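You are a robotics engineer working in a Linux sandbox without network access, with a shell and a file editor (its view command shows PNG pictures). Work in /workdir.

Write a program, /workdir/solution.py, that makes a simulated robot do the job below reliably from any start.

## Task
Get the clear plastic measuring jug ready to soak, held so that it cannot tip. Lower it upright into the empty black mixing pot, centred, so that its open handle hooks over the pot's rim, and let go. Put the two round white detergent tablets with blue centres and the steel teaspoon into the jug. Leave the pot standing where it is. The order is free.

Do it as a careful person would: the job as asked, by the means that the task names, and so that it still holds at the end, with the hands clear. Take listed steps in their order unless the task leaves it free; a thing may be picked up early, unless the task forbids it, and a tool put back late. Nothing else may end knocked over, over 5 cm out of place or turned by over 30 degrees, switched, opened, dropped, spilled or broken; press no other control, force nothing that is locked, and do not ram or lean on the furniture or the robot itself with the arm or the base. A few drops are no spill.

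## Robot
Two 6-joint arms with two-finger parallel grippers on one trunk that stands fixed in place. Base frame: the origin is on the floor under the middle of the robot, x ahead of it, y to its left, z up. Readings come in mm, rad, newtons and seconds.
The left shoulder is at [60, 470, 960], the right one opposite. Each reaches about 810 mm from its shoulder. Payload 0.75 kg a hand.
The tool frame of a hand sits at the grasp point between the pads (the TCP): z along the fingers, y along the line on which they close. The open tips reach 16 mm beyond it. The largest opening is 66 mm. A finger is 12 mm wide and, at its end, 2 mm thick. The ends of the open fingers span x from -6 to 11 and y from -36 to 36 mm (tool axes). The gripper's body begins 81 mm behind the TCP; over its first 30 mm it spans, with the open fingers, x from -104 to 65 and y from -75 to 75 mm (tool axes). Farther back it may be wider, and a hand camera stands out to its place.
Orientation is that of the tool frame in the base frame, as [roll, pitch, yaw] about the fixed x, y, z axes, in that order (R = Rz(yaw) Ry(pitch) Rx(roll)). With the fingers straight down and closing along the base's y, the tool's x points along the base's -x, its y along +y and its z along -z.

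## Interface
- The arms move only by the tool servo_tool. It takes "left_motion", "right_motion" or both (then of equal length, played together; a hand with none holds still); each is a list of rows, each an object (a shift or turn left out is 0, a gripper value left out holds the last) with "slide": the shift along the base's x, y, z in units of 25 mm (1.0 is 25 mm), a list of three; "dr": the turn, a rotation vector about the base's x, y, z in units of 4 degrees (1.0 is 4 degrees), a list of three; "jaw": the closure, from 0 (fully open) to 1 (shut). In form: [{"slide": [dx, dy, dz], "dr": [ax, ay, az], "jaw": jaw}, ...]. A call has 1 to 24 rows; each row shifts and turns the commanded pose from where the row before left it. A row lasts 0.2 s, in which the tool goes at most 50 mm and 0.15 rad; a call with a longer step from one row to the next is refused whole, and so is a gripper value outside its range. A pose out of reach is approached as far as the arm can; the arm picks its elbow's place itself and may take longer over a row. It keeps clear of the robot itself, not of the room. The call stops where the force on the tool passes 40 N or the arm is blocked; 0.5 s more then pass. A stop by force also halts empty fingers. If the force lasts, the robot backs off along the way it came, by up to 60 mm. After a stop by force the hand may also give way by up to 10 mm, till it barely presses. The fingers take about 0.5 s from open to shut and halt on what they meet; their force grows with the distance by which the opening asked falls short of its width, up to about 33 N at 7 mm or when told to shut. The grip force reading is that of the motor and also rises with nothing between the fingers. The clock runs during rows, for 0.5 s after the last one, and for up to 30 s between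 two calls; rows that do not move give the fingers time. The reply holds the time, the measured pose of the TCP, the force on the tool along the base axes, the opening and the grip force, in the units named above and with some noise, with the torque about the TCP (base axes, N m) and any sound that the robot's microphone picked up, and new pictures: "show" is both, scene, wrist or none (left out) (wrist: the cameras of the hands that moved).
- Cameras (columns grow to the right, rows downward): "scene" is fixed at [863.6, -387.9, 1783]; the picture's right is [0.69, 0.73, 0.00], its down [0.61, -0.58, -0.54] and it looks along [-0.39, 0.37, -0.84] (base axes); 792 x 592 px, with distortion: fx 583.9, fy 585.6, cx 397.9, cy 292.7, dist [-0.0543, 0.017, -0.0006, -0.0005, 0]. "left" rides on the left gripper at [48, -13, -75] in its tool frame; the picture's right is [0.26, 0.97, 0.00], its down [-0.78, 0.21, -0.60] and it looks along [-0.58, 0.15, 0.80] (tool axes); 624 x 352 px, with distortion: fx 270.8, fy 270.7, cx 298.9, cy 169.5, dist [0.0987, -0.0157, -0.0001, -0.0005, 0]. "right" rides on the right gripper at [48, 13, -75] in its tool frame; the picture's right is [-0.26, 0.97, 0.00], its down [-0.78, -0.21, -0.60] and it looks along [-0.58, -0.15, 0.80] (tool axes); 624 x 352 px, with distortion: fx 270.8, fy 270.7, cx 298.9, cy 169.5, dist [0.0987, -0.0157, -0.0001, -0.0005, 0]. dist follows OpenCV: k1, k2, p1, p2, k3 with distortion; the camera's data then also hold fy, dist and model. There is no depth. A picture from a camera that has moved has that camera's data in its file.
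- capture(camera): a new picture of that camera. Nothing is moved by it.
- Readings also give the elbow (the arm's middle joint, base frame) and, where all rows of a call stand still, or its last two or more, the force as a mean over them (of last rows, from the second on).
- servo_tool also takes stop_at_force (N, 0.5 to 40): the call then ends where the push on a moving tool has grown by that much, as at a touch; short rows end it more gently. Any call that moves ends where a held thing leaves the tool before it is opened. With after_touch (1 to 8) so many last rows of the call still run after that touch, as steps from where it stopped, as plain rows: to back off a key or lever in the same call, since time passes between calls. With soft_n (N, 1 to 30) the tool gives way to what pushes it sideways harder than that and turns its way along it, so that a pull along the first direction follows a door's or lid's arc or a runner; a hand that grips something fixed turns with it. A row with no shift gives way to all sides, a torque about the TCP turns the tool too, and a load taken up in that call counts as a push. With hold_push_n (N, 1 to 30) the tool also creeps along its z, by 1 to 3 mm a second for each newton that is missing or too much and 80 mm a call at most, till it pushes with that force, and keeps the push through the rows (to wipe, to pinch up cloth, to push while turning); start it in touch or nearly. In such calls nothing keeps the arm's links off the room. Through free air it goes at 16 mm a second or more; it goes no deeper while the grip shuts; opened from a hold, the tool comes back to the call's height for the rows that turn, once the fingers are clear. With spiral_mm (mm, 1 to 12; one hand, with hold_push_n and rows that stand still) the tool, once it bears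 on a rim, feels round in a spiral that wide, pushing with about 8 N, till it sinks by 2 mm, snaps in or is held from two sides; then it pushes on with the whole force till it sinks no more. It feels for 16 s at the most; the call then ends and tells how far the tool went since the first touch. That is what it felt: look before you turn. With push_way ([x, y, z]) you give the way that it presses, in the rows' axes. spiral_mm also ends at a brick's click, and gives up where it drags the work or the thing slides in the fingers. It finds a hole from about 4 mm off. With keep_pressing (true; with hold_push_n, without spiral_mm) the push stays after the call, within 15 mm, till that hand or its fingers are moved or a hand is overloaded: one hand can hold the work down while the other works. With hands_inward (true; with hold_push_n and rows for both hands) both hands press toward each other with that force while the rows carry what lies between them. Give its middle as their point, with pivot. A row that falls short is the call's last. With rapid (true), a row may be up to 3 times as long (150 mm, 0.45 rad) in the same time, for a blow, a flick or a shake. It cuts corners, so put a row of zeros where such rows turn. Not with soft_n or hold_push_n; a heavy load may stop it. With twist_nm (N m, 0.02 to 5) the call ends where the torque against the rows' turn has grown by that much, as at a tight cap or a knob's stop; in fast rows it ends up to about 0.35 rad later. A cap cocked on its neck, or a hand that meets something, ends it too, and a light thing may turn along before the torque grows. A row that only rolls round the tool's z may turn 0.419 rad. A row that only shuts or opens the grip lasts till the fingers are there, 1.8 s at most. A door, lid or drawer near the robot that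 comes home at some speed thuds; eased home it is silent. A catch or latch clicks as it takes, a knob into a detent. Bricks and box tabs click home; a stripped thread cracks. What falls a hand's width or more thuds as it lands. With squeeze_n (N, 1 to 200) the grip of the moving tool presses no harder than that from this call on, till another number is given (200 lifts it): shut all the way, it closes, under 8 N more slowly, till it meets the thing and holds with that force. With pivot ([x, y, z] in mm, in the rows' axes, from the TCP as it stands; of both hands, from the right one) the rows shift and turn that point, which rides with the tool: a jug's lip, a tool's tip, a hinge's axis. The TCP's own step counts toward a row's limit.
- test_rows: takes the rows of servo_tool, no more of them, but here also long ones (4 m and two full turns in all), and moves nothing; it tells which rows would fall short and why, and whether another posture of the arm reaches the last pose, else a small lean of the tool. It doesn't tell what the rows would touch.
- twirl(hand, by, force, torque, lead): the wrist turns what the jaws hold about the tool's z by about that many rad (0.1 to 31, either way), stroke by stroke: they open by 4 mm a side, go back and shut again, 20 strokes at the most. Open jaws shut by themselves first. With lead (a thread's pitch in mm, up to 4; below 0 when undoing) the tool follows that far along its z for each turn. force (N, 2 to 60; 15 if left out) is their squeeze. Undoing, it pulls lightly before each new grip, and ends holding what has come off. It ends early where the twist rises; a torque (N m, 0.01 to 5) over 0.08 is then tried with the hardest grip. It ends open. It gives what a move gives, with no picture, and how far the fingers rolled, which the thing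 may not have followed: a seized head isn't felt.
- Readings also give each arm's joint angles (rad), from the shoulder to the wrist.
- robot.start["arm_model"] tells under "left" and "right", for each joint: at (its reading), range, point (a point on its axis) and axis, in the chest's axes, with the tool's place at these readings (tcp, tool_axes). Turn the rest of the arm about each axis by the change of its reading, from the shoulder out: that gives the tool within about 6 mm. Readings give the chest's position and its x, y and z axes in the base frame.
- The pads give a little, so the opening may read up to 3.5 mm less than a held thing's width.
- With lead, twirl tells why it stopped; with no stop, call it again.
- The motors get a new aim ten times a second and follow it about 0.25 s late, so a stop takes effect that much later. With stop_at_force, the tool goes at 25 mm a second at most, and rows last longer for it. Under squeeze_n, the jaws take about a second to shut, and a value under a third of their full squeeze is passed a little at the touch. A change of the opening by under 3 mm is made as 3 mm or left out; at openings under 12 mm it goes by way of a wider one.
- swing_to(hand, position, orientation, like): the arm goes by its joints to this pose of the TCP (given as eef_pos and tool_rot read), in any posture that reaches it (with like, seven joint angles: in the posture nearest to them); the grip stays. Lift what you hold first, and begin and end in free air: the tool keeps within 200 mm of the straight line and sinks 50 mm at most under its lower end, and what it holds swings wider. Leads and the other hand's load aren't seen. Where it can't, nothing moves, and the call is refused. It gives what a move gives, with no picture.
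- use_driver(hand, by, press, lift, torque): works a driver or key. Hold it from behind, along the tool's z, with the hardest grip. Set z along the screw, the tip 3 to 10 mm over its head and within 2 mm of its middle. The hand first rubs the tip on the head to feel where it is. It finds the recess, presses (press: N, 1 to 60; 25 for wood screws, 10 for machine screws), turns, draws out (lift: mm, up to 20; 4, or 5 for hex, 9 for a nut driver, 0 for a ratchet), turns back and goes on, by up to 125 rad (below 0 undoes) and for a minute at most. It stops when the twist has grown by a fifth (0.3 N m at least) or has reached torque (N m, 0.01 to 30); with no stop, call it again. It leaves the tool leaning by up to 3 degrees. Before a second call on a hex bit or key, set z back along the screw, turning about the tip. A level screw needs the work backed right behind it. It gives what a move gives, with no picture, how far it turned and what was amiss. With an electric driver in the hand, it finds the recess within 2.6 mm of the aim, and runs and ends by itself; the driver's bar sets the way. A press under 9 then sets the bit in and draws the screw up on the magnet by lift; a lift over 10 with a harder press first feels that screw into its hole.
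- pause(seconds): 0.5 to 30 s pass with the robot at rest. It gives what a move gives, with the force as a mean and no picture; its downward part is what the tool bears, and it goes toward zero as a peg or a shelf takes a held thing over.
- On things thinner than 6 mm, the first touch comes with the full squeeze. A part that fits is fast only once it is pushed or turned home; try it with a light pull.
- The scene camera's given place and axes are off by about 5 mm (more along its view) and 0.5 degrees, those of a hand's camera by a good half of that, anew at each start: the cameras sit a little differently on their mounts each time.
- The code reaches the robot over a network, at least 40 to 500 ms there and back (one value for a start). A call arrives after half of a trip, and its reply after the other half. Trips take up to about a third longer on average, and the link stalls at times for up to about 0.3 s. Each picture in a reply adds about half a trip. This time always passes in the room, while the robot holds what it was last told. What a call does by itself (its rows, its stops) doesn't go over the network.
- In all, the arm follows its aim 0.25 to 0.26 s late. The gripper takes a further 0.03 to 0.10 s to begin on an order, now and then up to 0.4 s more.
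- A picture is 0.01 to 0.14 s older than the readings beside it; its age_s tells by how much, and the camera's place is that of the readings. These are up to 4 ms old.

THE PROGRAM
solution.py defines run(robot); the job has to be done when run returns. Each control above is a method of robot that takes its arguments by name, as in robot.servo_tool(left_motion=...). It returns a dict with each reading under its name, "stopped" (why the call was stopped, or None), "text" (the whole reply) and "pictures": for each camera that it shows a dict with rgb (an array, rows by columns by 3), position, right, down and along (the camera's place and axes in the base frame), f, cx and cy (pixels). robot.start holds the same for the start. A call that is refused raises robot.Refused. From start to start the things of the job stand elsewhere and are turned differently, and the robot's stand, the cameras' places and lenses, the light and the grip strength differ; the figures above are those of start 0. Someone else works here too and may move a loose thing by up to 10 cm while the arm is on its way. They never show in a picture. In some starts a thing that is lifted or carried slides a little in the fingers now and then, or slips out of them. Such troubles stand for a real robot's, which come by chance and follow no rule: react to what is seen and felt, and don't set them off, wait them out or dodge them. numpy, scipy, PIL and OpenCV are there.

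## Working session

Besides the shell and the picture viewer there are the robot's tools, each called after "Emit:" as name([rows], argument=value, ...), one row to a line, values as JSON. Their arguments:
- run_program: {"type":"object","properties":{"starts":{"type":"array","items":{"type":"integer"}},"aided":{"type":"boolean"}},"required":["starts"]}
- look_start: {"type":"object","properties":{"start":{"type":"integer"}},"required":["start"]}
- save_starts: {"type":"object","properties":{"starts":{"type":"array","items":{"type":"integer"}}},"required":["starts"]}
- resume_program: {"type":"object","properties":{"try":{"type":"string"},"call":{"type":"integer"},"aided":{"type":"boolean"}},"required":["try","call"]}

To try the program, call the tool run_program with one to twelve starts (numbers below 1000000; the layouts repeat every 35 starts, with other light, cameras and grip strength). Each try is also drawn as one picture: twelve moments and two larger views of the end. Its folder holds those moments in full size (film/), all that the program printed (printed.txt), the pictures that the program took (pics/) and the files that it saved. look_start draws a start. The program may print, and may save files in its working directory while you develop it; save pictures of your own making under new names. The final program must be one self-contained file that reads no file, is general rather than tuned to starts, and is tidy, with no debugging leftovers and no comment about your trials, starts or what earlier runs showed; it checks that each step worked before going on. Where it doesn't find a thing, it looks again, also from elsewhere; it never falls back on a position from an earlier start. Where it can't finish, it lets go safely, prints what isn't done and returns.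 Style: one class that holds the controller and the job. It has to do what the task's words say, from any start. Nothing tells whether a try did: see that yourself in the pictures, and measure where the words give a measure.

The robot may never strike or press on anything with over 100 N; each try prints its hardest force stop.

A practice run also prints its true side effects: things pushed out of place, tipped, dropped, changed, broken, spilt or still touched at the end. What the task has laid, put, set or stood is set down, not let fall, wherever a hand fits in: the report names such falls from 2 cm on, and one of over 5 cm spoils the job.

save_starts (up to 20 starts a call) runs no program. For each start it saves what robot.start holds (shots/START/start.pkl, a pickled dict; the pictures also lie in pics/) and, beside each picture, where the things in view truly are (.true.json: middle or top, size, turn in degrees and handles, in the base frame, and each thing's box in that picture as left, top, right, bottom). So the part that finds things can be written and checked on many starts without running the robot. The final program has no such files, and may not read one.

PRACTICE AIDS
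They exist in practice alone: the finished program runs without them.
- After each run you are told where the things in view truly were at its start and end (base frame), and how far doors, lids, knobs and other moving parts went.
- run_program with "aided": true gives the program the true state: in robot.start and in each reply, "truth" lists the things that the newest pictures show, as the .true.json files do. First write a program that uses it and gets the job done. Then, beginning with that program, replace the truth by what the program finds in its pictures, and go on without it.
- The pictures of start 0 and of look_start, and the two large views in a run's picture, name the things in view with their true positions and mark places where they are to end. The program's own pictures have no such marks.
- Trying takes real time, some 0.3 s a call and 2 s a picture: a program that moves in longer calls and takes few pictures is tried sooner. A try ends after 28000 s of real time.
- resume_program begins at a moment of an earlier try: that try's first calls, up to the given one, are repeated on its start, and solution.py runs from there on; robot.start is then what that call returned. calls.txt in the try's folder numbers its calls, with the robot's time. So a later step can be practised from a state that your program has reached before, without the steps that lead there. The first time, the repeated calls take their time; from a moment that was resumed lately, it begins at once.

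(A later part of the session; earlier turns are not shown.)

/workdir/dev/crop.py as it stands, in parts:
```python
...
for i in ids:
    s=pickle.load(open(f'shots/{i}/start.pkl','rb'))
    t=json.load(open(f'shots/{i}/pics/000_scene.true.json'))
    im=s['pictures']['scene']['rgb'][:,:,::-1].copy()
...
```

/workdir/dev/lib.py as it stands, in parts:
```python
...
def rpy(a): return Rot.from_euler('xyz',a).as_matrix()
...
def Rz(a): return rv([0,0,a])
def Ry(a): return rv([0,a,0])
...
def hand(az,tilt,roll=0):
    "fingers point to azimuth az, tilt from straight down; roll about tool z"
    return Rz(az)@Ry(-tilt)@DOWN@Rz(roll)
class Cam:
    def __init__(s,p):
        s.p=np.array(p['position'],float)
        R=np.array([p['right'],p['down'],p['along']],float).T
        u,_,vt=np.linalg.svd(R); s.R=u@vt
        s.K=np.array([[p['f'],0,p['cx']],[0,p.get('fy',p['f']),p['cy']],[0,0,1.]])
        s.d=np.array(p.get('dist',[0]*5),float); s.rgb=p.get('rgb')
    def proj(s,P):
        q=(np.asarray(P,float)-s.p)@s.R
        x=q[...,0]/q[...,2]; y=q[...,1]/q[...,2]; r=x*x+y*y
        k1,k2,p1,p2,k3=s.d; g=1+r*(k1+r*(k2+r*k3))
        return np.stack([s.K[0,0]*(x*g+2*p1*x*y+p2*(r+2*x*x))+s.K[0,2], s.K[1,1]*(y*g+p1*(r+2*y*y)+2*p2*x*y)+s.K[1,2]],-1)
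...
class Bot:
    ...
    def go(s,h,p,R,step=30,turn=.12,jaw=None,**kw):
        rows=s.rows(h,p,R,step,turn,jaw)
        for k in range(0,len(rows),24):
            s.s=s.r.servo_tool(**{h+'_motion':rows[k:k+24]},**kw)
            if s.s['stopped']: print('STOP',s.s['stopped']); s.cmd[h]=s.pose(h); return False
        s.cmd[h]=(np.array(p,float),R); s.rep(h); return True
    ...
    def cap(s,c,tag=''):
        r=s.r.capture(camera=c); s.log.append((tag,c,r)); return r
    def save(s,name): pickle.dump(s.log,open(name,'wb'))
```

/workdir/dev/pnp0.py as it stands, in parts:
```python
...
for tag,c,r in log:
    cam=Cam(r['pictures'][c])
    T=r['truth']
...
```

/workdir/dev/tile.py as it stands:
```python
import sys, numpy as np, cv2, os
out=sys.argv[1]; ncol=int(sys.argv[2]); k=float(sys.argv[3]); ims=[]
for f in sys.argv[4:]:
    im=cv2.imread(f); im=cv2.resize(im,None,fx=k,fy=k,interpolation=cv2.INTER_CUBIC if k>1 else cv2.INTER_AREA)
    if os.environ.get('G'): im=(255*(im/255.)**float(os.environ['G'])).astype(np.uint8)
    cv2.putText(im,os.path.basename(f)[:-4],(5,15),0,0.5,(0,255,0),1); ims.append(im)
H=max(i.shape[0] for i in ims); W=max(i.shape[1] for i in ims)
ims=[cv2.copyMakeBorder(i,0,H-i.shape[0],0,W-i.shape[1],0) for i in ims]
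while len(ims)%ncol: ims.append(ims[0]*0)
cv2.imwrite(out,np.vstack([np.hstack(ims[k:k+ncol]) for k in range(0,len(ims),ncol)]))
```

```bash
cd /workdir; cat >> dev/lib.py <<'E'
SH={'left':np.array([60,470,960.]),'right':np.array([60,-470,960.])}
L1,L2,L3,OFF=305.9,300.,199.7,np.arctan2(60,300)
LIM=np.array([[-3.054,3.054],[-1.815,1.222],[.035,3.107],[-3.054,3.054],[-1.833,2.199],[-3.054,3.054]])
def ik(h,p,R):
    "six joints in right-arm sign convention, and wrist distance"
    w=np.asarray(p,float)-L3*R[:,2]-SH[h]; d=np.linalg.norm(w)
    q1=np.arctan2(w[1],w[0]); el=np.arctan2(np.hypot(w[0],w[1]),w[2])
    dd=min(d,L1+L2-1e-6)
    a=np.arccos((L1**2+dd**2-L2**2)/(2*L1*dd)); bend=np.pi-np.arccos((L1**2+L2**2-dd**2)/(2*L1*L2))
    q2=el-a-OFF; q3=bend+OFF
    M=(Rz(q1)@Ry(q2+q3)).T@R
    q4,q5,q6=Rot.from_matrix(M).as_euler('ZYZ')
    return np.array([q1,q2,q3,q4,q5,q6]),d
def things(s,name):
    return [t for t in s['truth'] if name in t['name'] and 'size' in t]
def jugaxis(t):
    a=np.radians(t['yaw']); return np.array(t['centre'][:2])-14*np.array([np.cos(a),np.sin(a)])
E
python3 - <<'E'
import sys; sys.path.insert(0,'/workdir/dev')
from lib import *
D=np.radians; np.set_printoptions(precision=3,suppress=True)
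print(ik('right',[300.6,-470.4,1158.2],rpy([-3.14,-.007,-3.14])))
print(ik('left',[256.6, 136.9, 1191.6],rpy([3.131, -0.005, -3.142])))
print(ik('left',[368.3,64.4,1197.3],hand(D(-80),D(50))))
print(ik('right',[400,-150,1130],hand(D(80),D(0))))
for az in (-60,-50,-34,-20,-10):
    print(az,ik('left',[520,150,1080],hand(D(az),D(55),D(180))))
E
```

```text
(array([-0.   , -0.337,  1.586, -0.002,  1.9  , -0.002]), np.float64(465.7070457623195))
(array([-1.038,  0.251,  0.774,  0.001,  2.128, -1.037]), np.float64(580.8805855255578))
(array([-0.736,  0.098,  1.227, -0.548,  1.126,  0.72 ]), np.float64(527.335279129057))
(array([ 0.755,  0.52 ,  0.568,  0.   ,  2.054, -0.641]), np.float64(595.5485622516438))
-60 (array([-0.441,  0.212,  1.513, -0.789,  0.718, -2.114]), np.float64(479.4305924363035))
-50 (array([-0.502,  0.167,  1.575, -0.599,  0.554, -2.396]), np.float64(467.7947029429628))
-34 (array([-0.614,  0.141,  1.61 ,  0.04 ,  0.43 ,  3.094]), np.float64(460.9314600826647))
-20 (array([-0.711,  0.166,  1.577,  0.59 ,  0.549,  2.409]), np.float64(467.48388700657324))
-10 (array([-0.773,  0.21 ,  1.516,  0.785,  0.712,  2.121]), np.float64(478.9352962860913))
```

```bash
cd /workdir; cat > solution.py <<'E'
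import sys, os
sys.path.insert(0,'/workdir/dev')
from lib import *
def run(robot):
    b=Bot(robot); D=np.radians; h='left'
    def look(tag,p,az,t,roll=0):
        b.go(h,p,hand(D(az),D(t),D(roll))); b.s=robot.pause(seconds=.5); b.cap(h,tag); b.log.append((tag,'read',b.s))
    look('a',[300,150,1130],-60,-5)
    look('b',[400,220,1130],-20,5)
    look('c',[450,230,1080],-35,15)
    look('d',[400,280,1000],-38,35)
    look('e',[400,280,940],-38,45)
    look('f',[290,170,960],-65,35)
    look('g',[330,200,1100],-50,20)
    look('h',[450,230,1150],-20,30,90)
    look('i',[540,200,1120],-5,50,-180+1e-3 if 0 else 179.9)
    look('j',[570,200,1050],-5,50,179.9)
    look('k',[560,160,1090],-5,40,179.9)
    look('l',[400,60,1130],-20,45,179.9)
    look('m',[380,20,1070],-25,40,179.9)
    b.cap('scene','z')
    b.save('log.pkl')
E
python3 - <<'E'
import sys; sys.path.insert(0,'/workdir/dev')
from lib import *
D=np.radians; np.set_printoptions(precision=2,suppress=True)
for p,az,t,r in [([300,150,1130],-60,-5,0),([400,220,1130],-20,5,0),([450,230,1080],-35,15,0),([400,280,940],-38,45,0),([290,170,960],-65,35,0),([450,230,1150],-20,30,90),([540,200,1120],-5,50,179.9),([560,160,1090],-5,40,179.9),([400,60,1130],-20,45,179.9),([380,20,1070],-25,40,179.9)]:
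    print(ik('left',p,hand(D(az),D(t),D(r))))
E
```

```text
(array([-0.93,  0.25,  1.01,  0.01,  1.97,  0.12]), np.float64(556.9952865507415))
(array([-0.65,  0.2 ,  1.08,  0.03,  1.78, -0.29]), np.float64(548.1073323629755))
(array([-0.54,  0.16,  1.32, -0.02,  1.4 ,  0.07]), np.float64(512.8553744376767))
(array([-0.42, -0.15,  2.38, -0.89,  0.22,  1.05]), np.float64(278.61989809471874))
(array([-0.82, -0.19,  2.25, -0.36,  0.52,  0.58]), np.float64(313.409541704851))
(array([-0.61,  0.03,  1.33,  0.13,  1.28,  1.31]), np.float64(511.68434798966086))
(array([-0.66,  0.19,  1.36,  0.57,  0.89,  2.36]), np.float64(506.3160088042249))
(array([-0.68,  0.43,  1.02,  0.41,  1.11,  2.48]), np.float64(554.8351504740951))
(array([-1.05,  0.2 ,  1.27,  0.54,  1.08,  2.33]), np.float64(520.246824215644))
(array([-1.1 ,  0.3 ,  1.29,  0.48,  1.02,  2.34]), np.float64(516.9670078397929))
```

Emit:
run_program(starts=[0], aided=true)

```text
start 0: the program ran to its end; ended at 53 s after 40 calls; force stops 0; side effects: none; picture: runs/004_start0/film.png
truly, at the start (base frame, mm): measuring jug middle [549.0, 142.0, 932.0], turned -129.0 degrees; mixing pot middle [358.0, 16.0, 927.0], turned 127.0 degrees; detergent tablet middle [643.0, -92.0, 868.0], turned 45.0 degrees; detergent tablet middle [519.0, -119.0, 868.0], turned -168.0 degrees; teaspoon middle [635.0, -246.0, 867.0], turned 149.0 degrees
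truly, at the end (base frame, mm): measuring jug middle [549.0, 142.0, 932.0], turned -129.0 degrees; mixing pot middle [358.0, 16.0, 927.0], turned 127.0 degrees; detergent tablet middle [643.0, -92.0, 868.0], turned 45.0 degrees; detergent tablet middle [519.0, -119.0, 868.0], turned -168.0 degrees; teaspoon middle [635.0, -246.0, 867.0], turned 149.0 degrees; front right carcass screw middle [756.0, 91.0, 1023.0], slid to 0.0 (shut -1.0, open 23.0)
truly, parts that move: front right carcass screw slides from -1 (shut) to 23 (open) mm: 0 at the start, 0 to 0 on the way, 0 at the end; back right carcass screw slides from -1 (shut) to 23 (open) mm: 0 at the start, 0 to 0 on the way, 0 at the end
 t=2.5 left cmd [ 300.  150. 1130.] err [-2.6 -0.1  2.9] [-0.3  1.2  0.2] F [5.6, -9.8, 10.1] w 65.9 q [0.929, 0.257, 0.0, 0.988, 0.01, 1.995, -0.113]
 t=6.7 left cmd [ 400.  220. 1130.] err [ 1.3 -1.9 -8.7] [ 0.5  2.  -0.6] F [9.0, -7.8, 1.9] w 65.9 q [0.641, 0.227, 0.0, 1.066, -0.009, 1.798, 0.276]
 t=10.2 left cmd [ 450.  230. 1080.] err [ 1.1 -0.1 -9.1] [0.4 2.  0.1] F [19.5, -11.8, 8.0] w 65.9 q [0.536, 0.19, 0.0, 1.309, 0.031, 1.417, -0.073]
 t=14.1 left cmd [ 400.  280. 1000.] err [-0.4  2.1 -4.2] [ 0.3  1.9 -0.7] F [13.5, -7.2, 3.2] w 65.9 q [0.431, -0.197, 0.0, 2.119, 0.237, 0.668, -0.386]
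 t=17.4 left cmd [400. 280. 940.] err [-2.1  2.2  8.4] [-0.5  0.1 -1.5] F [1.8, 0.0, 5.2] w 65.9 q [0.4, -0.175, 0.0, 2.375, 0.887, 0.272, -1.072]
 t=21.5 left cmd [290. 170. 960.] err [-3.6  7.1 -0.9] [ 0.2  1.2 -0. ] F [-6.5, 7.9, -4.9] w 65.9 q [0.806, -0.202, 0.0, 2.265, 0.389, 0.545, -0.606]
 t=25.4 left cmd [ 330.  200. 1100.] err [-3.4  4.   2.9] [-0.5  0.8 -0.6] F [-9.8, 8.5, -9.2] w 65.9 q [0.752, -0.162, 0.0, 1.649, 0.061, 1.312, -0.134]
 t=30.3 left cmd [ 450.  230. 1150.] err [-3.7  3.5 -2.5] [ 0.3  2.3 -0.2] F [-13.8, 8.1, -10.5] w 65.9 q [0.595, 0.033, 0.0, 1.312, -0.11, 1.325, -1.325]
 t=35.6 left cmd [ 540.  200. 1120.] err [-2.4  3.6  5.7] [0.5 1.  1. ] F [1.1, -1.9, 8.0] w 65.9 q [0.667, 0.194, 0.0, 1.332, -0.56, 0.937, -2.372]
 t=39.0 left cmd [ 570.  200. 1050.] err [-3.2  2.3  3.8] [0.8 0.9 0.8] F [2.3, -1.4, 7.3] w 65.9 q [0.627, 0.291, 0.0, 1.431, -0.634, 0.752, -2.271]
 t=42.4 left cmd [ 560.  160. 1090.] err [-2.2  6.3 -2.3] [1.4 1.2 1. ] F [-18.2, 15.0, -9.9] w 65.9 q [0.674, 0.431, 0.0, 1.021, -0.415, 1.148, -2.478]
 t=46.6 left cmd [ 400.   60. 1130.] err [  0.6  -5.4 -15.3] [2.7 1.4 0.5] F [11.7, -18.9, 6.6] w 65.9 q [1.058, 0.248, 0.0, 1.237, -0.543, 1.126, -2.334]
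 t=50.3 left cmd [ 380.   20. 1070.] err [-3.7  4.8  3.9] [1.4 0.4 1.1] F [2.1, -3.3, 7.6] w 65.9 q [1.103, 0.295, 0.0, 1.278, -0.487, 1.068, -2.334]
```

```bash
cd /workdir; P=runs/004_start0/pics; python3 dev/tile.py dev/m1.png 3 1 $(ls $P/*_left.png | tail -n +2 | grep -v XXX | head -13 | sed -n '1,7p;9,13p')
```

```text
(no output)
```

View /workdir/dev/m1.png

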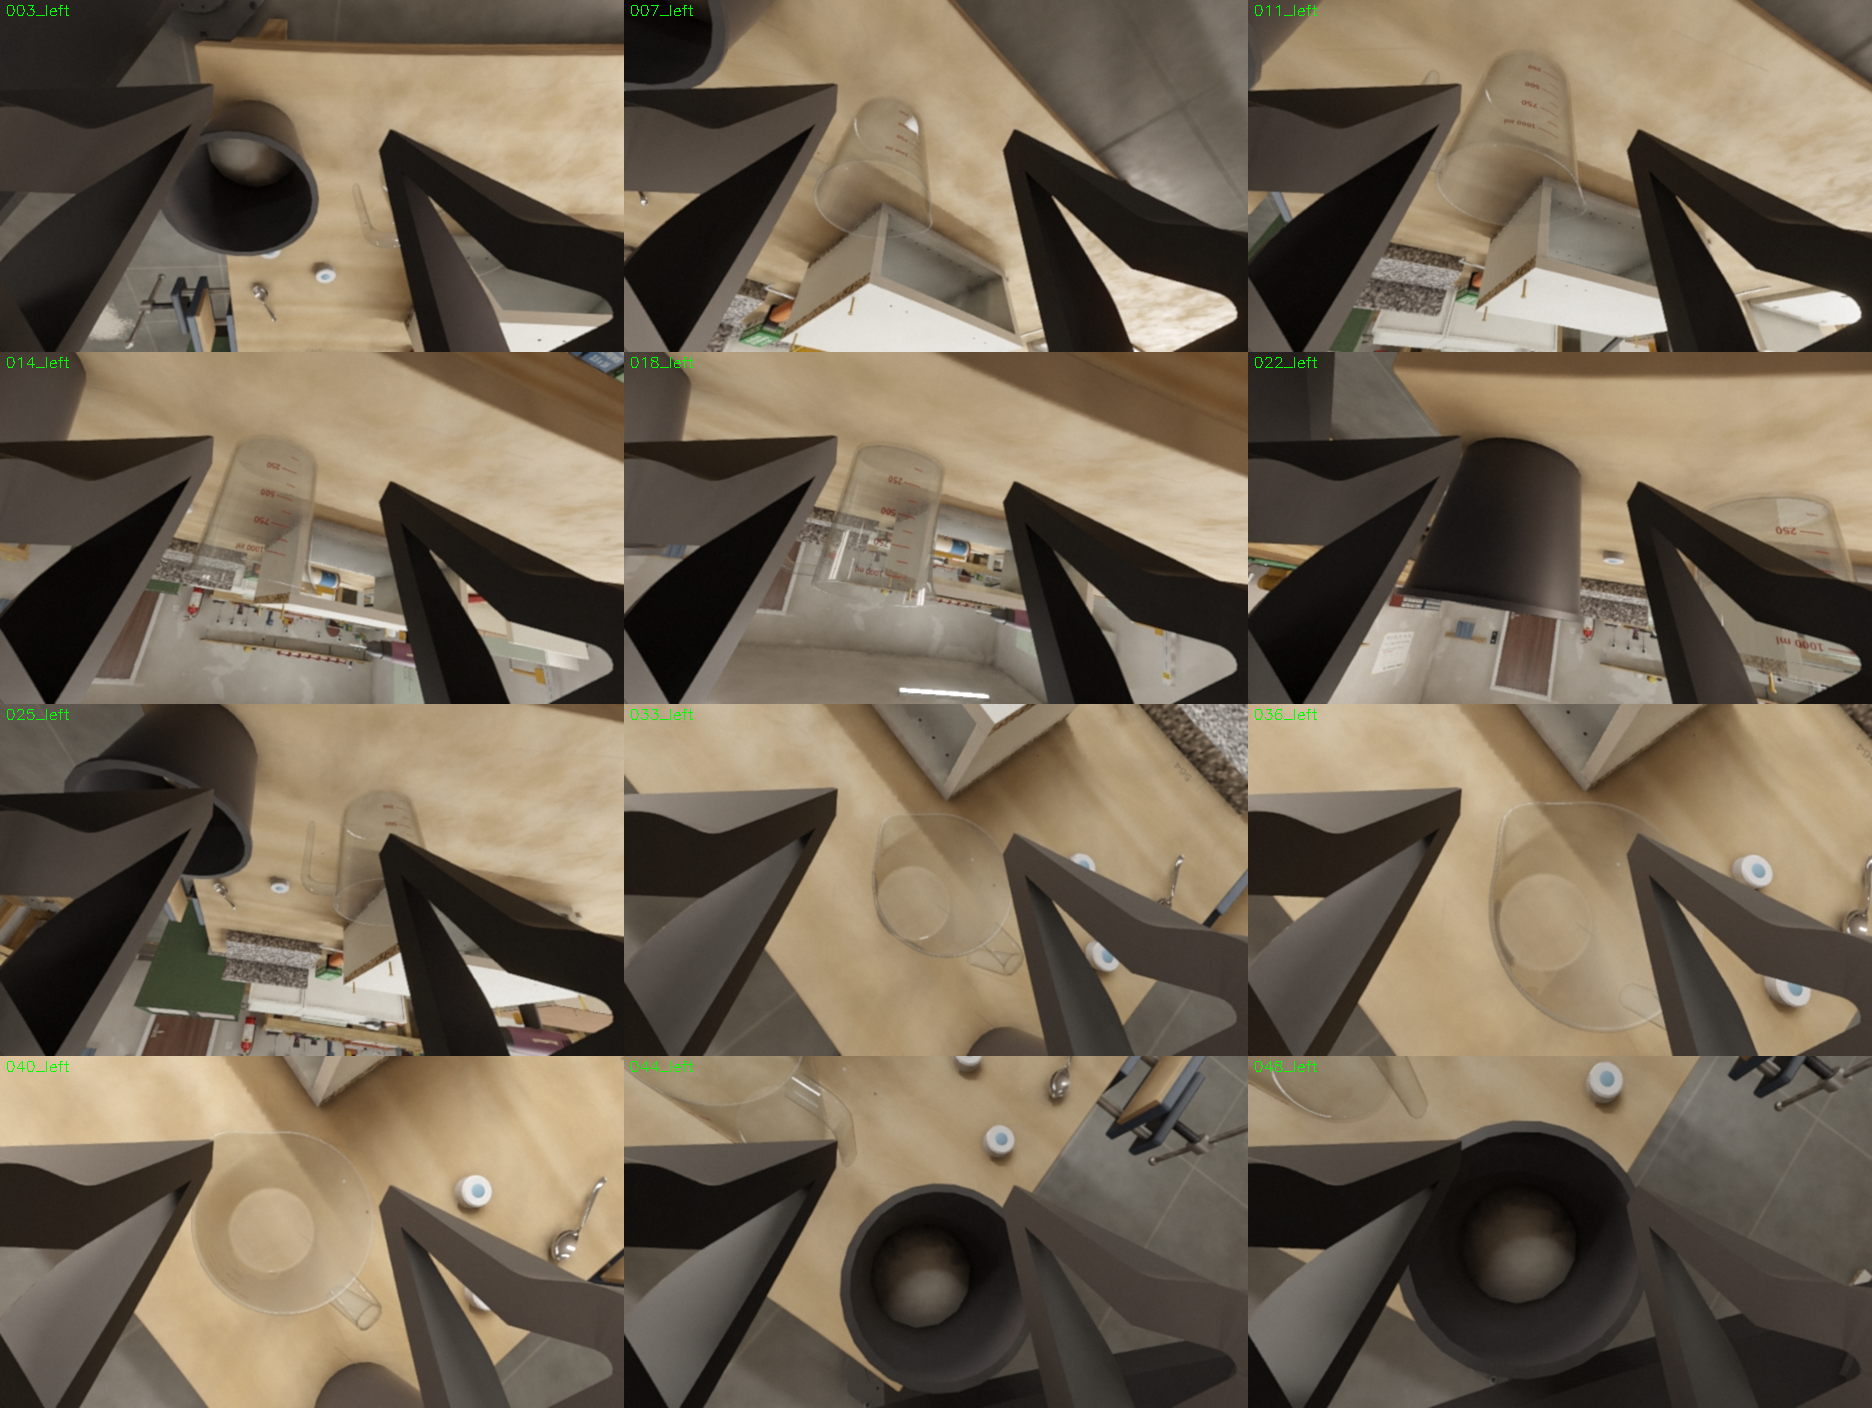

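```bash
cd /workdir; python3 - <<'E'
import sys; sys.path.insert(0,'/workdir/dev')
from lib import *
log=pickle.load(open('runs/004_start0/log.pkl','rb'))
V={t:Cam(r['pictures'][c]) for t,c,r in log if c!='read'}
def rect(cam,o,u,v,n=600,k=3.):
    g=(np.arange(n)-n/2)/k
    P=np.array(o,float)+g[None,:,None]*np.array(u,float)+g[:,None,None]*np.array(v,float)
    uv=cam.proj(P).astype(np.float32)
    im=cv2.remap(cam.rgb[:,:,::-1],uv[...,0],uv[...,1],cv2.INTER_CUBIC).astype(np.float32)
    im=np.clip(128+3*(im-cv2.GaussianBlur(im,(0,0),25)),0,255).astype(np.uint8)
    for m in range(-100,101,20):
        x=int(n/2+m*k); cv2.line(im,(x,0),(x,8),(0,0,255)); cv2.line(im,(0,x),(8,x),(0,0,255)); cv2.putText(im,str(m),(x-8,20),0,.35,(0,0,255)); cv2.putText(im,str(m),(10,x+3),0,.35,(0,0,255))
    return im
a=np.radians(-129); u=[np.cos(a),np.sin(a),0]; v=[np.sin(a),-np.cos(a),0]
import pickle
def sc(i):
    s=pickle.load(open(f'shots/{i}/start.pkl','rb')); t=json.load(open(f'shots/{i}/pics/000_scene.true.json'))['things'][0]
    a=np.radians(t['yaw']); u=np.array([np.cos(a),np.sin(a),0]); return rect(Cam(s['pictures']['scene']),np.r_[jugaxis(t),932]+u*14,u,[0,0,-1])
ims=[rect(V['k'],np.array([558,153,1005])+14*np.array(u),u,v),rect(V['g'],np.array([558,153,932])+14*np.array(u),u,[0,0,-1]),sc(39),rect(V['l'],[358,16,995],[1,0,0],[0,-1,0]),rect(V['f'],[358,16,927],[.88,.47,0],[0,0,-1]),rect(V['e'],[558,153,932],u,[0,0,-1])]
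cv2.imwrite('dev/m1.png',np.vstack([np.hstack(ims[:3]),np.hstack(ims[3:])]))
E
```

```text
(no output)
```

View /workdir/dev/m1.png

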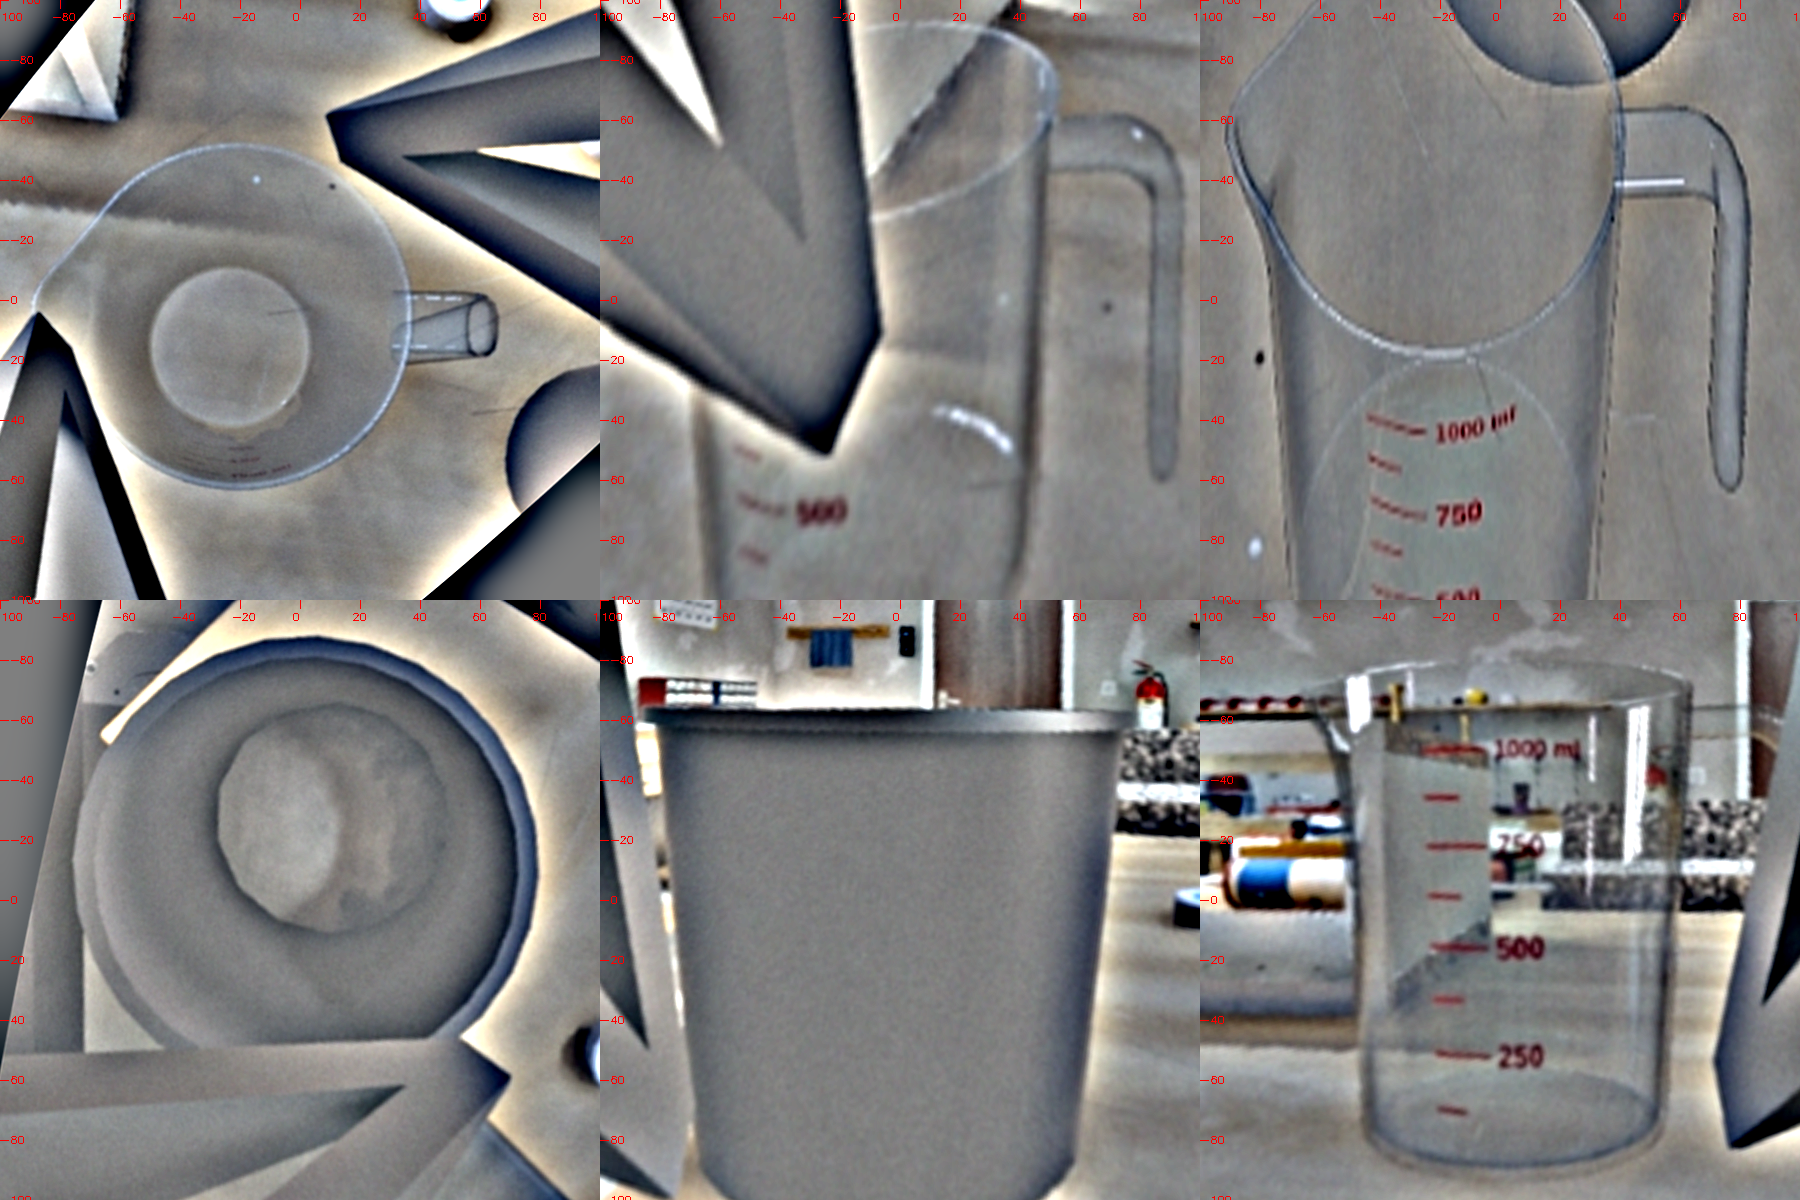

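```bash
cd /workdir; cat > dev/vision.py <<'E'
import numpy as np, cv2
from functools import cached_property
from scipy.spatial.transform import Rotation
UP = np.array([0.0, 0.0, 1.0])
DIRS = 12

def turn(v): return Rotation.from_rotvec(np.asarray(v, float)).as_matrix()
def turn_of(R): return Rotation.from_matrix(R).as_rotvec()
def unit(v): return v / (np.linalg.norm(v, axis=-1, keepdims=True) + 1e-9)
def dot(a, b): return np.sum(a * b, axis=-1, keepdims=True)
def frame(p, R=np.eye(3)):
    T = np.eye(4); T[:3, :3], T[:3, 3] = R, p
    return T
def apply(T, P): return np.asarray(P, float) @ T[:3, :3].T + T[:3, 3]
def nudged(T, d): return frame(T[:3, 3] + d[:3], turn(d[3:]) @ T[:3, :3])
def standing(x, y, z, yaw=0.0): return frame([x, y, z], turn([0, 0, yaw]))

def curve(P, facing=0.0, weight=1.0):
    P = np.asarray(P, float); z = np.zeros_like(P)
    return np.c_[P, unit(np.gradient(P, axis=0)), z, z, z + facing, z[:, 0] + weight]
def ring(r, z, n=40, solid=False, weight=1.0):
    a = (np.arange(n) + 0.5) * 2 * np.pi / n
    out = np.c_[np.cos(a), np.sin(a), 0 * a]
    r = r(a)[:, None] if callable(r) else r
    P = out * r + z * UP
    rows = curve(np.r_[P[-1:], P, P[:1]], weight=weight)[1:-1]
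    rows[:, 12:15] = out * solid
    return rows
def tube(P, wide, thick, weight=1.0):
    rows = curve(P, weight=weight)
    side = np.array([0.0, 1.0, 0.0])
    rows[:, 6:9] = np.multiply.outer(np.broadcast_to(wide, len(rows)), side)
    rows[:, 9:12] = np.cross(rows[:, 3:6], side) * np.broadcast_to(thick, len(rows))[:, None]
    other = rows.copy(); other[:, 3:6] *= -1
    return np.r_[rows, other]
def cone(r0, z0, r1, z1, n=10, weight=1.0):
    r = np.linspace(r0, r1, n)
    rows = tube(np.outer(np.linspace(z0, z1, n), UP), r, r, weight)
    return rows

def outline(shape, eye):
    """Edge points, their directions and weights as seen from eye (in the thing's frame)."""
    C, T, A, B, N, w = (shape[:, i:i + 3] for i in range(0, 18, 3))
    eye = eye[..., None, :]
    P = C
    for _ in range(3):
        n = np.cross(T, unit(P - eye))
        a, b = dot(A, n), dot(B, n)
        P = C + (A * a + B * b) / (np.hypot(a, b) + 1e-9)
    sight = unit(eye - P)
    seen = (dot(N, sight) >= 0.1 * dot(N, N)) & (np.linalg.norm(np.cross(T, unit(eye - C)), axis=-1, keepdims=True) > 0.3 + 0.2*(dot(A,A)>400))
    return P, T, (w * seen)[..., 0]

class View:
    def __init__(self, pic):
        u, _, vt = np.linalg.svd(np.array([pic['right'], pic['down'], pic['along']], float).T)
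        self.eye, self.axes = np.array(pic['position'], float), u @ vt
        self.focal = np.array([pic['f'], pic.get('fy', pic['f'])], float)
        self.centre = np.array([pic['cx'], pic['cy']], float)
        self.dist = np.array(pic.get('dist', np.zeros(5)), float)
        self.rgb = np.asarray(pic['rgb'])
        self.free = np.ones(self.rgb.shape[:2], np.uint8)
        self.free[:4] = self.free[-4:] = self.free[:, :4] = self.free[:, -4:] = 0

    def project(self, P):
        q = (np.asarray(P, float) - self.eye) @ self.axes
        n = q[..., :2] / np.maximum(q[..., 2:], 1.0)
        r = np.minimum(dot(n, n), 2.5)
        k1, k2, _, _, k3 = self.dist
        return n * (1 + r * (k1 + r * (k2 + r * k3))) * self.focal + self.centre

    def rays(self, uv):
        d = (np.asarray(uv, float) - self.centre) / self.focal
        k1, k2, _, _, k3 = self.dist
        n = d
        for _ in range(6):
            r = dot(n, n)
            n = d / (1 + r * (k1 + r * (k2 + r * k3)))
        return unit(np.concatenate([n, np.ones_like(n[..., :1])], -1) @ self.axes.T)

    def on_level(self, uv, z):
        d = self.rays(uv)
        return self.eye + d * (z - self.eye[2]) / np.minimum(d[..., 2:], -0.02)

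    def at(self, image, uv, layer=None):
        x = np.clip(np.rint(uv[..., 0]), 0, self.free.shape[1] - 1).astype(int)
        y = np.clip(np.rint(uv[..., 1]), 0, self.free.shape[0] - 1).astype(int)
        return image[y, x] if layer is None else image[layer, y, x]

    @cached_property
    def tones(self):
        c = np.log(self.rgb.astype(np.float32) + 12)
        return np.dstack([c @ np.float32([0.3, 0.5, 0.2]), c[..., 2] - c[..., 0]])

    @cached_property
    def edges(self):
        y, x = np.mgrid[-8:9, -8:9]
        energy = []
        for a in np.arange(DIRS) * np.pi / DIRS:
            along, across = x * np.cos(a) + y * np.sin(a), y * np.cos(a) - x * np.sin(a)
            bell = np.exp(-0.5 * (along / 2.8) ** 2 - 0.5 * (across / 1.1) ** 2)
            step, line = bell * across, bell * (across ** 2 - np.sum(bell * across ** 2) / bell.sum())
            energy.append(sum(cv2.filter2D(self.tones, -1, np.float32(k / np.linalg.norm(k))) ** 2 for k in (step, line)))
        energy = np.array(energy)
        plain = (self.free > 0) & (self.rgb.max(2) > 90)
        noise = np.percentile(energy[:, plain][:, ::7], 30, axis=(0, 1)) if plain.sum() > 500 else np.full(2, 1e-4)
        energy = energy @ np.float32(1 / (noise + 1e-6))
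        peak = cv2.dilate(energy.max(0), np.ones((5, 5), np.uint8))
        return energy / (peak + EDGE0) * self.free

    @cached_property
    def contrast(self):
        usual = cv2.blur(self.edges.mean(0), (11, 11))
        return np.array([cv2.GaussianBlur(e, (0, 0), 1.0) - usual for e in self.edges]) * self.free

    def trace(self, P, T):
        uv = self.project(P)
        way = unit(self.project(P + T) - uv)
        layer = np.rint(np.arctan2(way[..., 1], way[..., 0]) * DIRS / np.pi).astype(int) % DIRS
        return uv, way[..., ::-1] * [-1, 1], layer

    def score(self, shape, spots, R=np.eye(3)):
        out = []
        for part in np.array_split(spots, 1 + len(spots) // 2000):
            P, T, w = outline(shape, (self.eye - part) @ R)
            uv, _, layer = self.trace(P @ R.T + part[:, None], T @ R.T)
            out.append(np.sum(w * self.at(self.contrast, uv, layer), -1) / (w.sum(-1) + 1e-9))
        return np.concatenate(out)

    def match(self, shape, T, reach):
        P, way, w = outline(shape, (self.eye - T[:3, 3]) @ T[:3, :3])
        P = apply(T, P)
        uv, across, layer = self.trace(P, way @ T[:3, :3].T)
        w = w * self.at(self.free, uv)
        d = np.linspace(-3, 3, 13 + 2 * int(4 * reach)) * reach
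        xy = np.float32(uv[:, None] + d[:, None] * across[:, None])
        h = self.free.shape[0]
        strength = cv2.remap(self.edges.reshape(DIRS * h, -1), xy[..., 0], np.clip(xy[..., 1], 0, h - 1) + np.float32(layer[:, None] * h), cv2.INTER_LINEAR)
        pull = strength ** 2 * np.exp(-0.5 * (d / reach) ** 2)
        total = pull.sum(1) * (d[1] - d[0])
        return P, across, pull @ d / (pull.sum(1) + 1e-9), w * total / (total + 0.25), w
EDGE0 = 40.0

def fit(views, shape, T0, spread, start=None, reaches=(4, 4, 3, 3, 2, 2, 2, 1.4, 1.4, 1.4, 1, 1, 1, 1)):
    """spread: six prior sigmas (mm, rad)"""
    T = T0 if start is None else start
    spread = np.asarray(spread, float) + 1e-9
    for reach in reaches:
        H = np.diag(spread ** -2)
        g = -H @ np.r_[T[:3, 3] - T0[:3, 3], turn_of(T[:3, :3] @ T0[:3, :3].T)]
        found = seen = 0.0
        for view in views:
            P, across, gap, w, w0 = view.match(shape, T, reach)
            uv = view.project(P)
            slope = np.stack([dot(view.project(P + 0.1 * e) - uv, across)[:, 0] / 0.1 for e in np.eye(3)], 1)
            J = np.c_[slope, np.cross(P - T[:3, 3], slope)]
            k = w / (2.0 * reach) ** 2
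            H, g = H + J.T @ (J * k[:, None]), g + J.T @ (k * gap) * 1.5
            found, seen = found + w.sum(), seen + w0.sum()
        T = nudged(T, np.linalg.solve(H, g))
    return T, found / (seen + 1e-9), seen

def jug_shape(rt=59.0, rb=50.0, h=144.0, sp=13.0, spw=0.33, hr=95.0, hz=131.0, hb=32.0, hw=10.0, ht=5.0, rs=58.0, zb=1.0, bend=14.):
    rim = lambda a: rt + sp * np.exp(-0.5 * ((a - np.pi) / spw) ** 2)
    a = np.linspace(0.3, 1.3, 3)
    bar = np.r_[[[x, 0, hz] for x in np.linspace(63, hr - bend, 4)],
                np.c_[hr - bend + bend * np.sin(a), 0 * a, hz - bend + bend * np.cos(a)],
                [[hr, 0, z] for z in np.linspace(hz - bend - 3, hb + 5, 8)]]
    return np.r_[ring(rim, h, 56), ring(rb, zb, 32), cone(rb + (rs - rb) * 8 / 145, 8, rb + (rs - rb) * 112 / 145, 112, 10), tube(bar, hw, ht)]
def pot_shape(ro=72.0, ri=65.0, h=135.0, rb=57.0, rs=69., zb=0.):
    return np.r_[ring(ro, h, 40), ring(ri, h, 40), ring(rb, zb, 36, True), cone(rb + (rs - rb) * 10 / 135, 10, rb + (rs - rb) * 115 / 135, 115, 10)]
def tablet_shape(r=19.5, h=16.0, rt=18.5, rblue=9.0, zblue=16., zb=0.5, rb=19.):
    return np.r_[ring(rt, h, 32), ring(rblue, zblue, 20), ring(rb, zb, 32, True), cone(r, 4, r, 12, 3)]

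def draw(view, shape, T, im, colour=(0, 255, 0), k=1):
    P, way, w = outline(shape, (view.eye - T[:3, 3]) @ T[:3, :3])
    for (u, v), ww in zip(view.project(apply(T, P)), w):
        if ww > 0 and abs(u) < 5000 and abs(v) < 5000: cv2.circle(im, (int((u + .5) * k * 16 - 8), int((v + .5) * k * 16 - 8)), 16, colour, -1, cv2.LINE_AA, 4)
E
cat > dev/cal1.py <<'E'
import sys; sys.path.insert(0,'/workdir/dev')
import pickle, json, time
from vision import *
from lib import jugaxis
def load(i):
    s=pickle.load(open(f'/workdir/shots/{i}/start.pkl','rb')); t=json.load(open(f'/workdir/shots/{i}/pics/000_scene.true.json'))['things']
    return View(s['pictures']['scene']),t,s
def grid(c,r,step):
    g=np.arange(-r,r+.1,step); return np.array([[c[0]+x,c[1]+y,c[2]] for x in g for y in g])
def crop(view,im,c,S,k):
    u,v=view.project(c); return cv2.getRectSubPix(im,(S,S),(float(u*k),float(v*k)))
if __name__=='__main__':
    ims=[];es=[]
    for i in (4,12,14,27,11,30):
        v,t,s=load(i); t0=time.time(); v.contrast; print(time.time()-t0)
        k=3; im=cv2.resize(v.rgb[:,:,::-1],None,fx=k,fy=k,interpolation=cv2.INTER_CUBIC)
        for th,shape in ((t[0],jug_shape()),(t[1],pot_shape())):
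            xy=jugaxis(th) if 'jug' in th['name'] else th['centre'][:2]; R=turn([0,0,np.radians(th['yaw'])])
            G=grid([*xy,860],30,2); sc=v.score(shape,G,R)
            T,q,n=fit([v],shape,frame(G[sc.argmax()],R),[20,20,1e-3,1e-4,1e-4,.1],reaches=(2,2,1.4,1.4,1,1,1))
            print(i,th['name'],sc.max().round(2),(T[:2,3]-xy).round(1),round(q,2))
            draw(v,shape,T,im,k=k)
        c=(np.array(t[0]['centre'])+t[1]['centre'])/2
        ims.append(crop(v,im,c,620,k))
        es.append(crop(v,cv2.resize((v.edges.max(0)*255).astype(np.uint8),None,fx=k,fy=k),c,620,k))
    es=[cv2.cvtColor(e,cv2.COLOR_GRAY2BGR) for e in es]
    cv2.imwrite('dev/m1.png',np.vstack([np.hstack([ims[0],ims[1],ims[3]]),np.hstack([es[2],es[3],es[4]])]))
E
python3 dev/cal1.py
```

```text
0.8800225257873535
4 measuring jug 0.35 [6.5 2. ] 0.71
4 mixing pot 0.21 [14.6 -1.8] 0.5
0.809150218963623
12 measuring jug 0.34 [ 6.7 -3.6] 0.68
12 mixing pot 0.21 [14.4  2.3] 0.56
0.7951021194458008
14 measuring jug 0.3 [-7.8  3.8] 0.64
14 mixing pot 0.21 [-1.   2.6] 0.54
0.8269522190093994
27 measuring jug 0.28 [ 0.1 -2.7] 0.62
27 mixing pot 0.2 [ 6.7 -4.4] 0.5
0.816326379776001
11 measuring jug 0.27 [ 1.3 -6.4] 0.6
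11 mixing pot 0.24 [ 2.8 -4.6] 0.57
0.8430984020233154
30 measuring jug 0.31 [-3.7 -7.7] 0.65
30 mixing pot 0.21 [ 2.1 -7.9] 0.55
```

View /workdir/dev/m1.png

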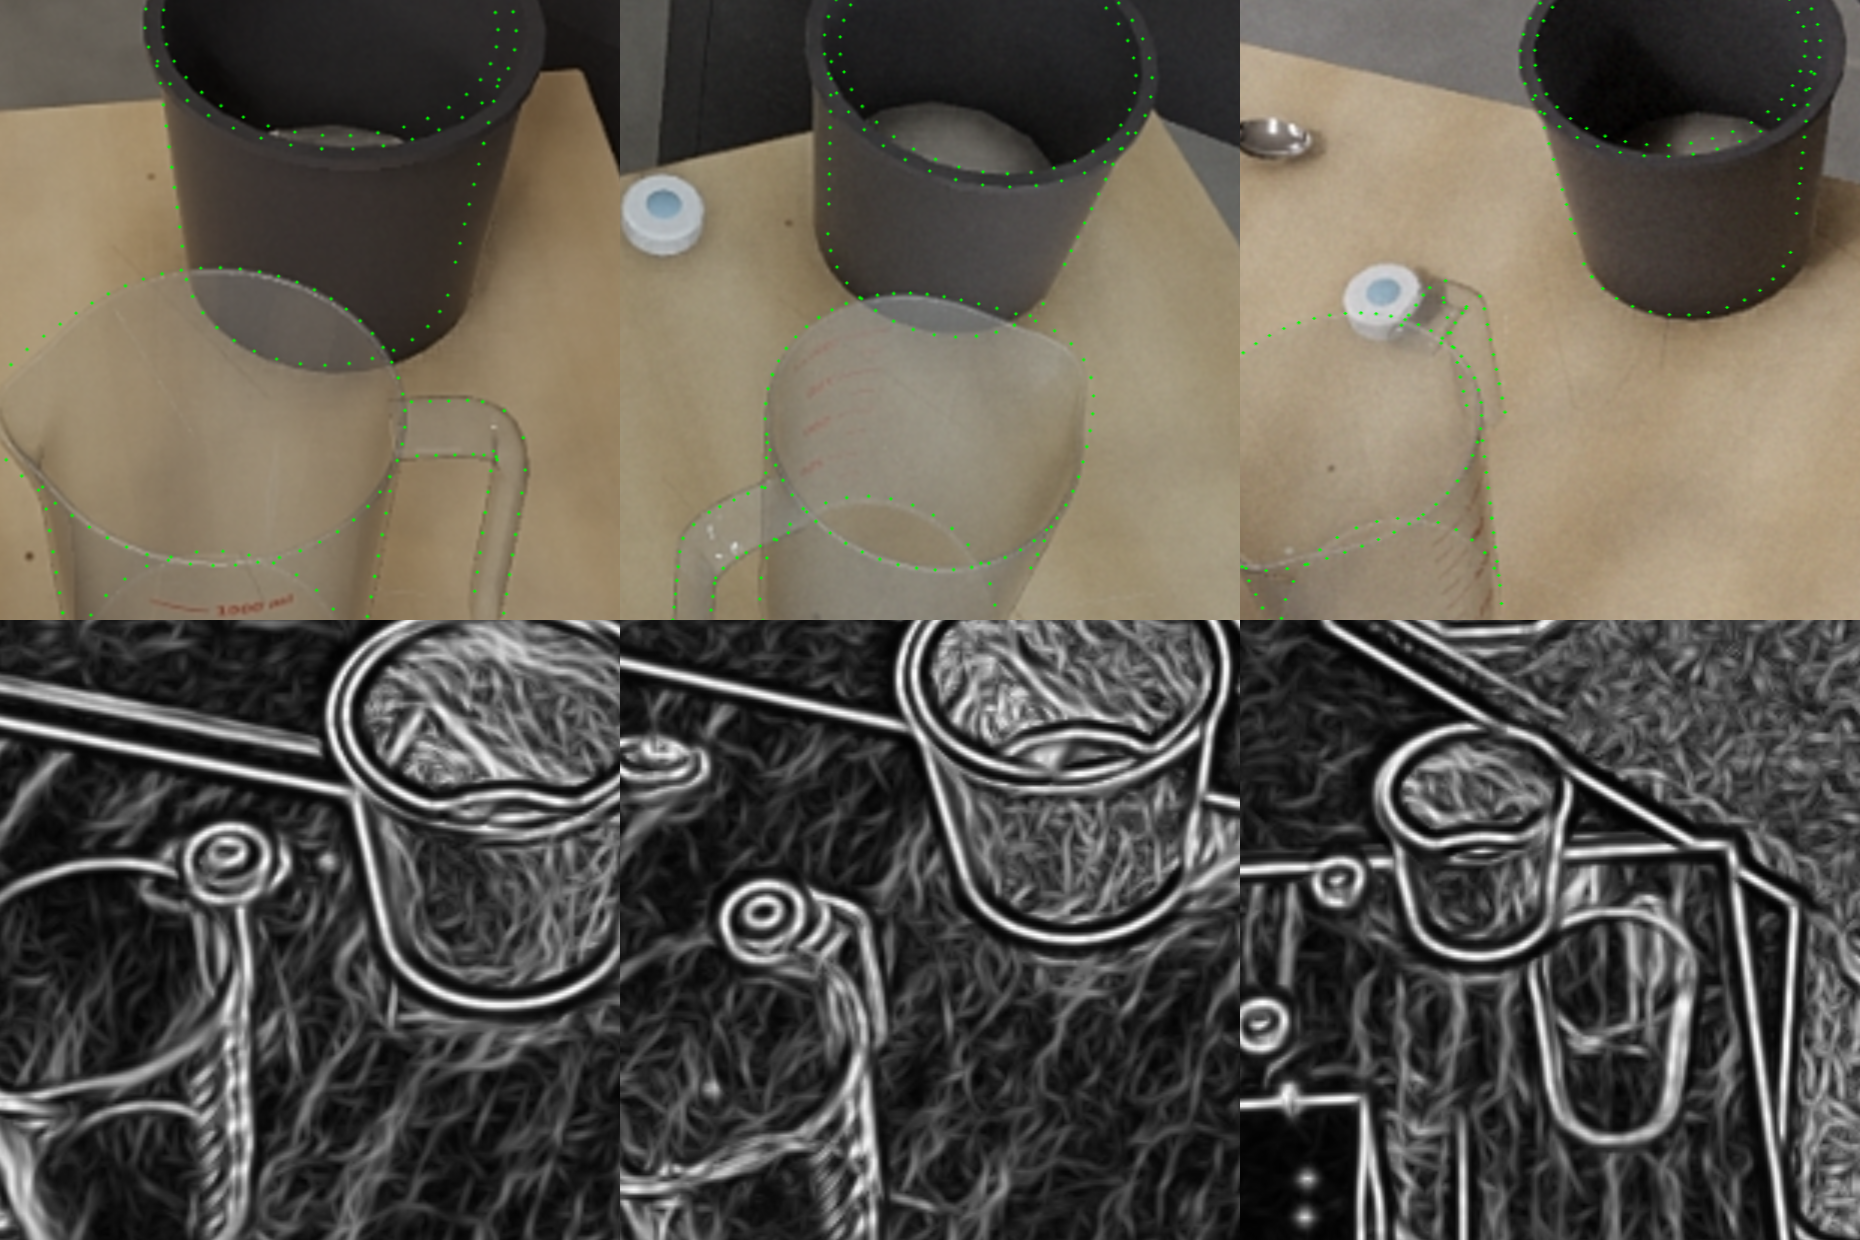

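```bash
cd /workdir; python3 - <<'E'
import sys; sys.path.insert(0,'/workdir/dev')
from lib import *
from vision import *
np.set_printoptions(precision=1,suppress=True)
log=pickle.load(open('runs/003_start0/log.pkl','rb'))
def toolview(p,h):
    sg=1 if h=='right' else -1
    q=dict(p); q.update(position=[48,13*sg,-75],right=[-.26*sg,.97,0],down=[-.78,-.21*sg,-.6],along=[-.58,-.15*sg,.8]); return View(q)
L={(t,c):r['pictures'][c] for t,c,r in log}
v=toolview(L['a','right'],'right')
def ony(uv,y):
    d=v.rays(np.array(uv)/1.1); return v.eye+d*(y-v.eye[1])/d[1]
for uv,y in (((230,149),-33),((243,172),-33),((196,386),-33),((439,98),33),((439,128),33),((598,386),33)):
    print(uv,ony(uv,y))
# side view of gripper, rectified on tool planes
ims=[]
def rect(cam,o,u,w,n=600,k=2.4):
    g=(np.arange(n)-n/2)/k
    P=np.array(o,float)+g[None,:,None]*np.array(u,float)+g[:,None,None]*np.array(w,float)
    uv=cam.project(P).astype(np.float32)
    im=cv2.remap(cam.rgb[:,:,::-1],uv[...,0],uv[...,1],cv2.INTER_CUBIC); im=(255*(im/255.)**.6).astype(np.uint8)
    for m in range(-120,121,20):
        x=int(n/2+m*k); cv2.line(im,(x,0),(x,n),(0,0,255) if m==0 else (0,120,255),1); cv2.line(im,(0,x),(n,x),(0,0,255) if m==0 else (0,120,255),1); cv2.putText(im,str(m),(x-8,20),0,.35,(0,0,255)); cv2.putText(im,str(m),(10,x+3),0,.35,(0,0,255))
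    return im
ims.append(rect(View(L['h','left']),[400,-150,1128+60],[1,0,0],[0,0,-1]))
R=hand(np.radians(80),0)
ims.append(rect(View(L['i','left']),[400,-147,1122+60],R[:,1],[0,0,-1]))
cv2.imwrite('dev/m1.png',np.hstack(ims))
E
```

```text
(230, 149) [  6.7 -33.   16. ]
(243, 172) [ -3.4 -33.   16.4]
(196, 386) [-15.8 -33.  -47. ]
(439, 98) [13.5 33.   0.4]
(439, 128) [ 4.4 33.   1.5]
(598, 386) [ -0.6  33.  -58.5]
```

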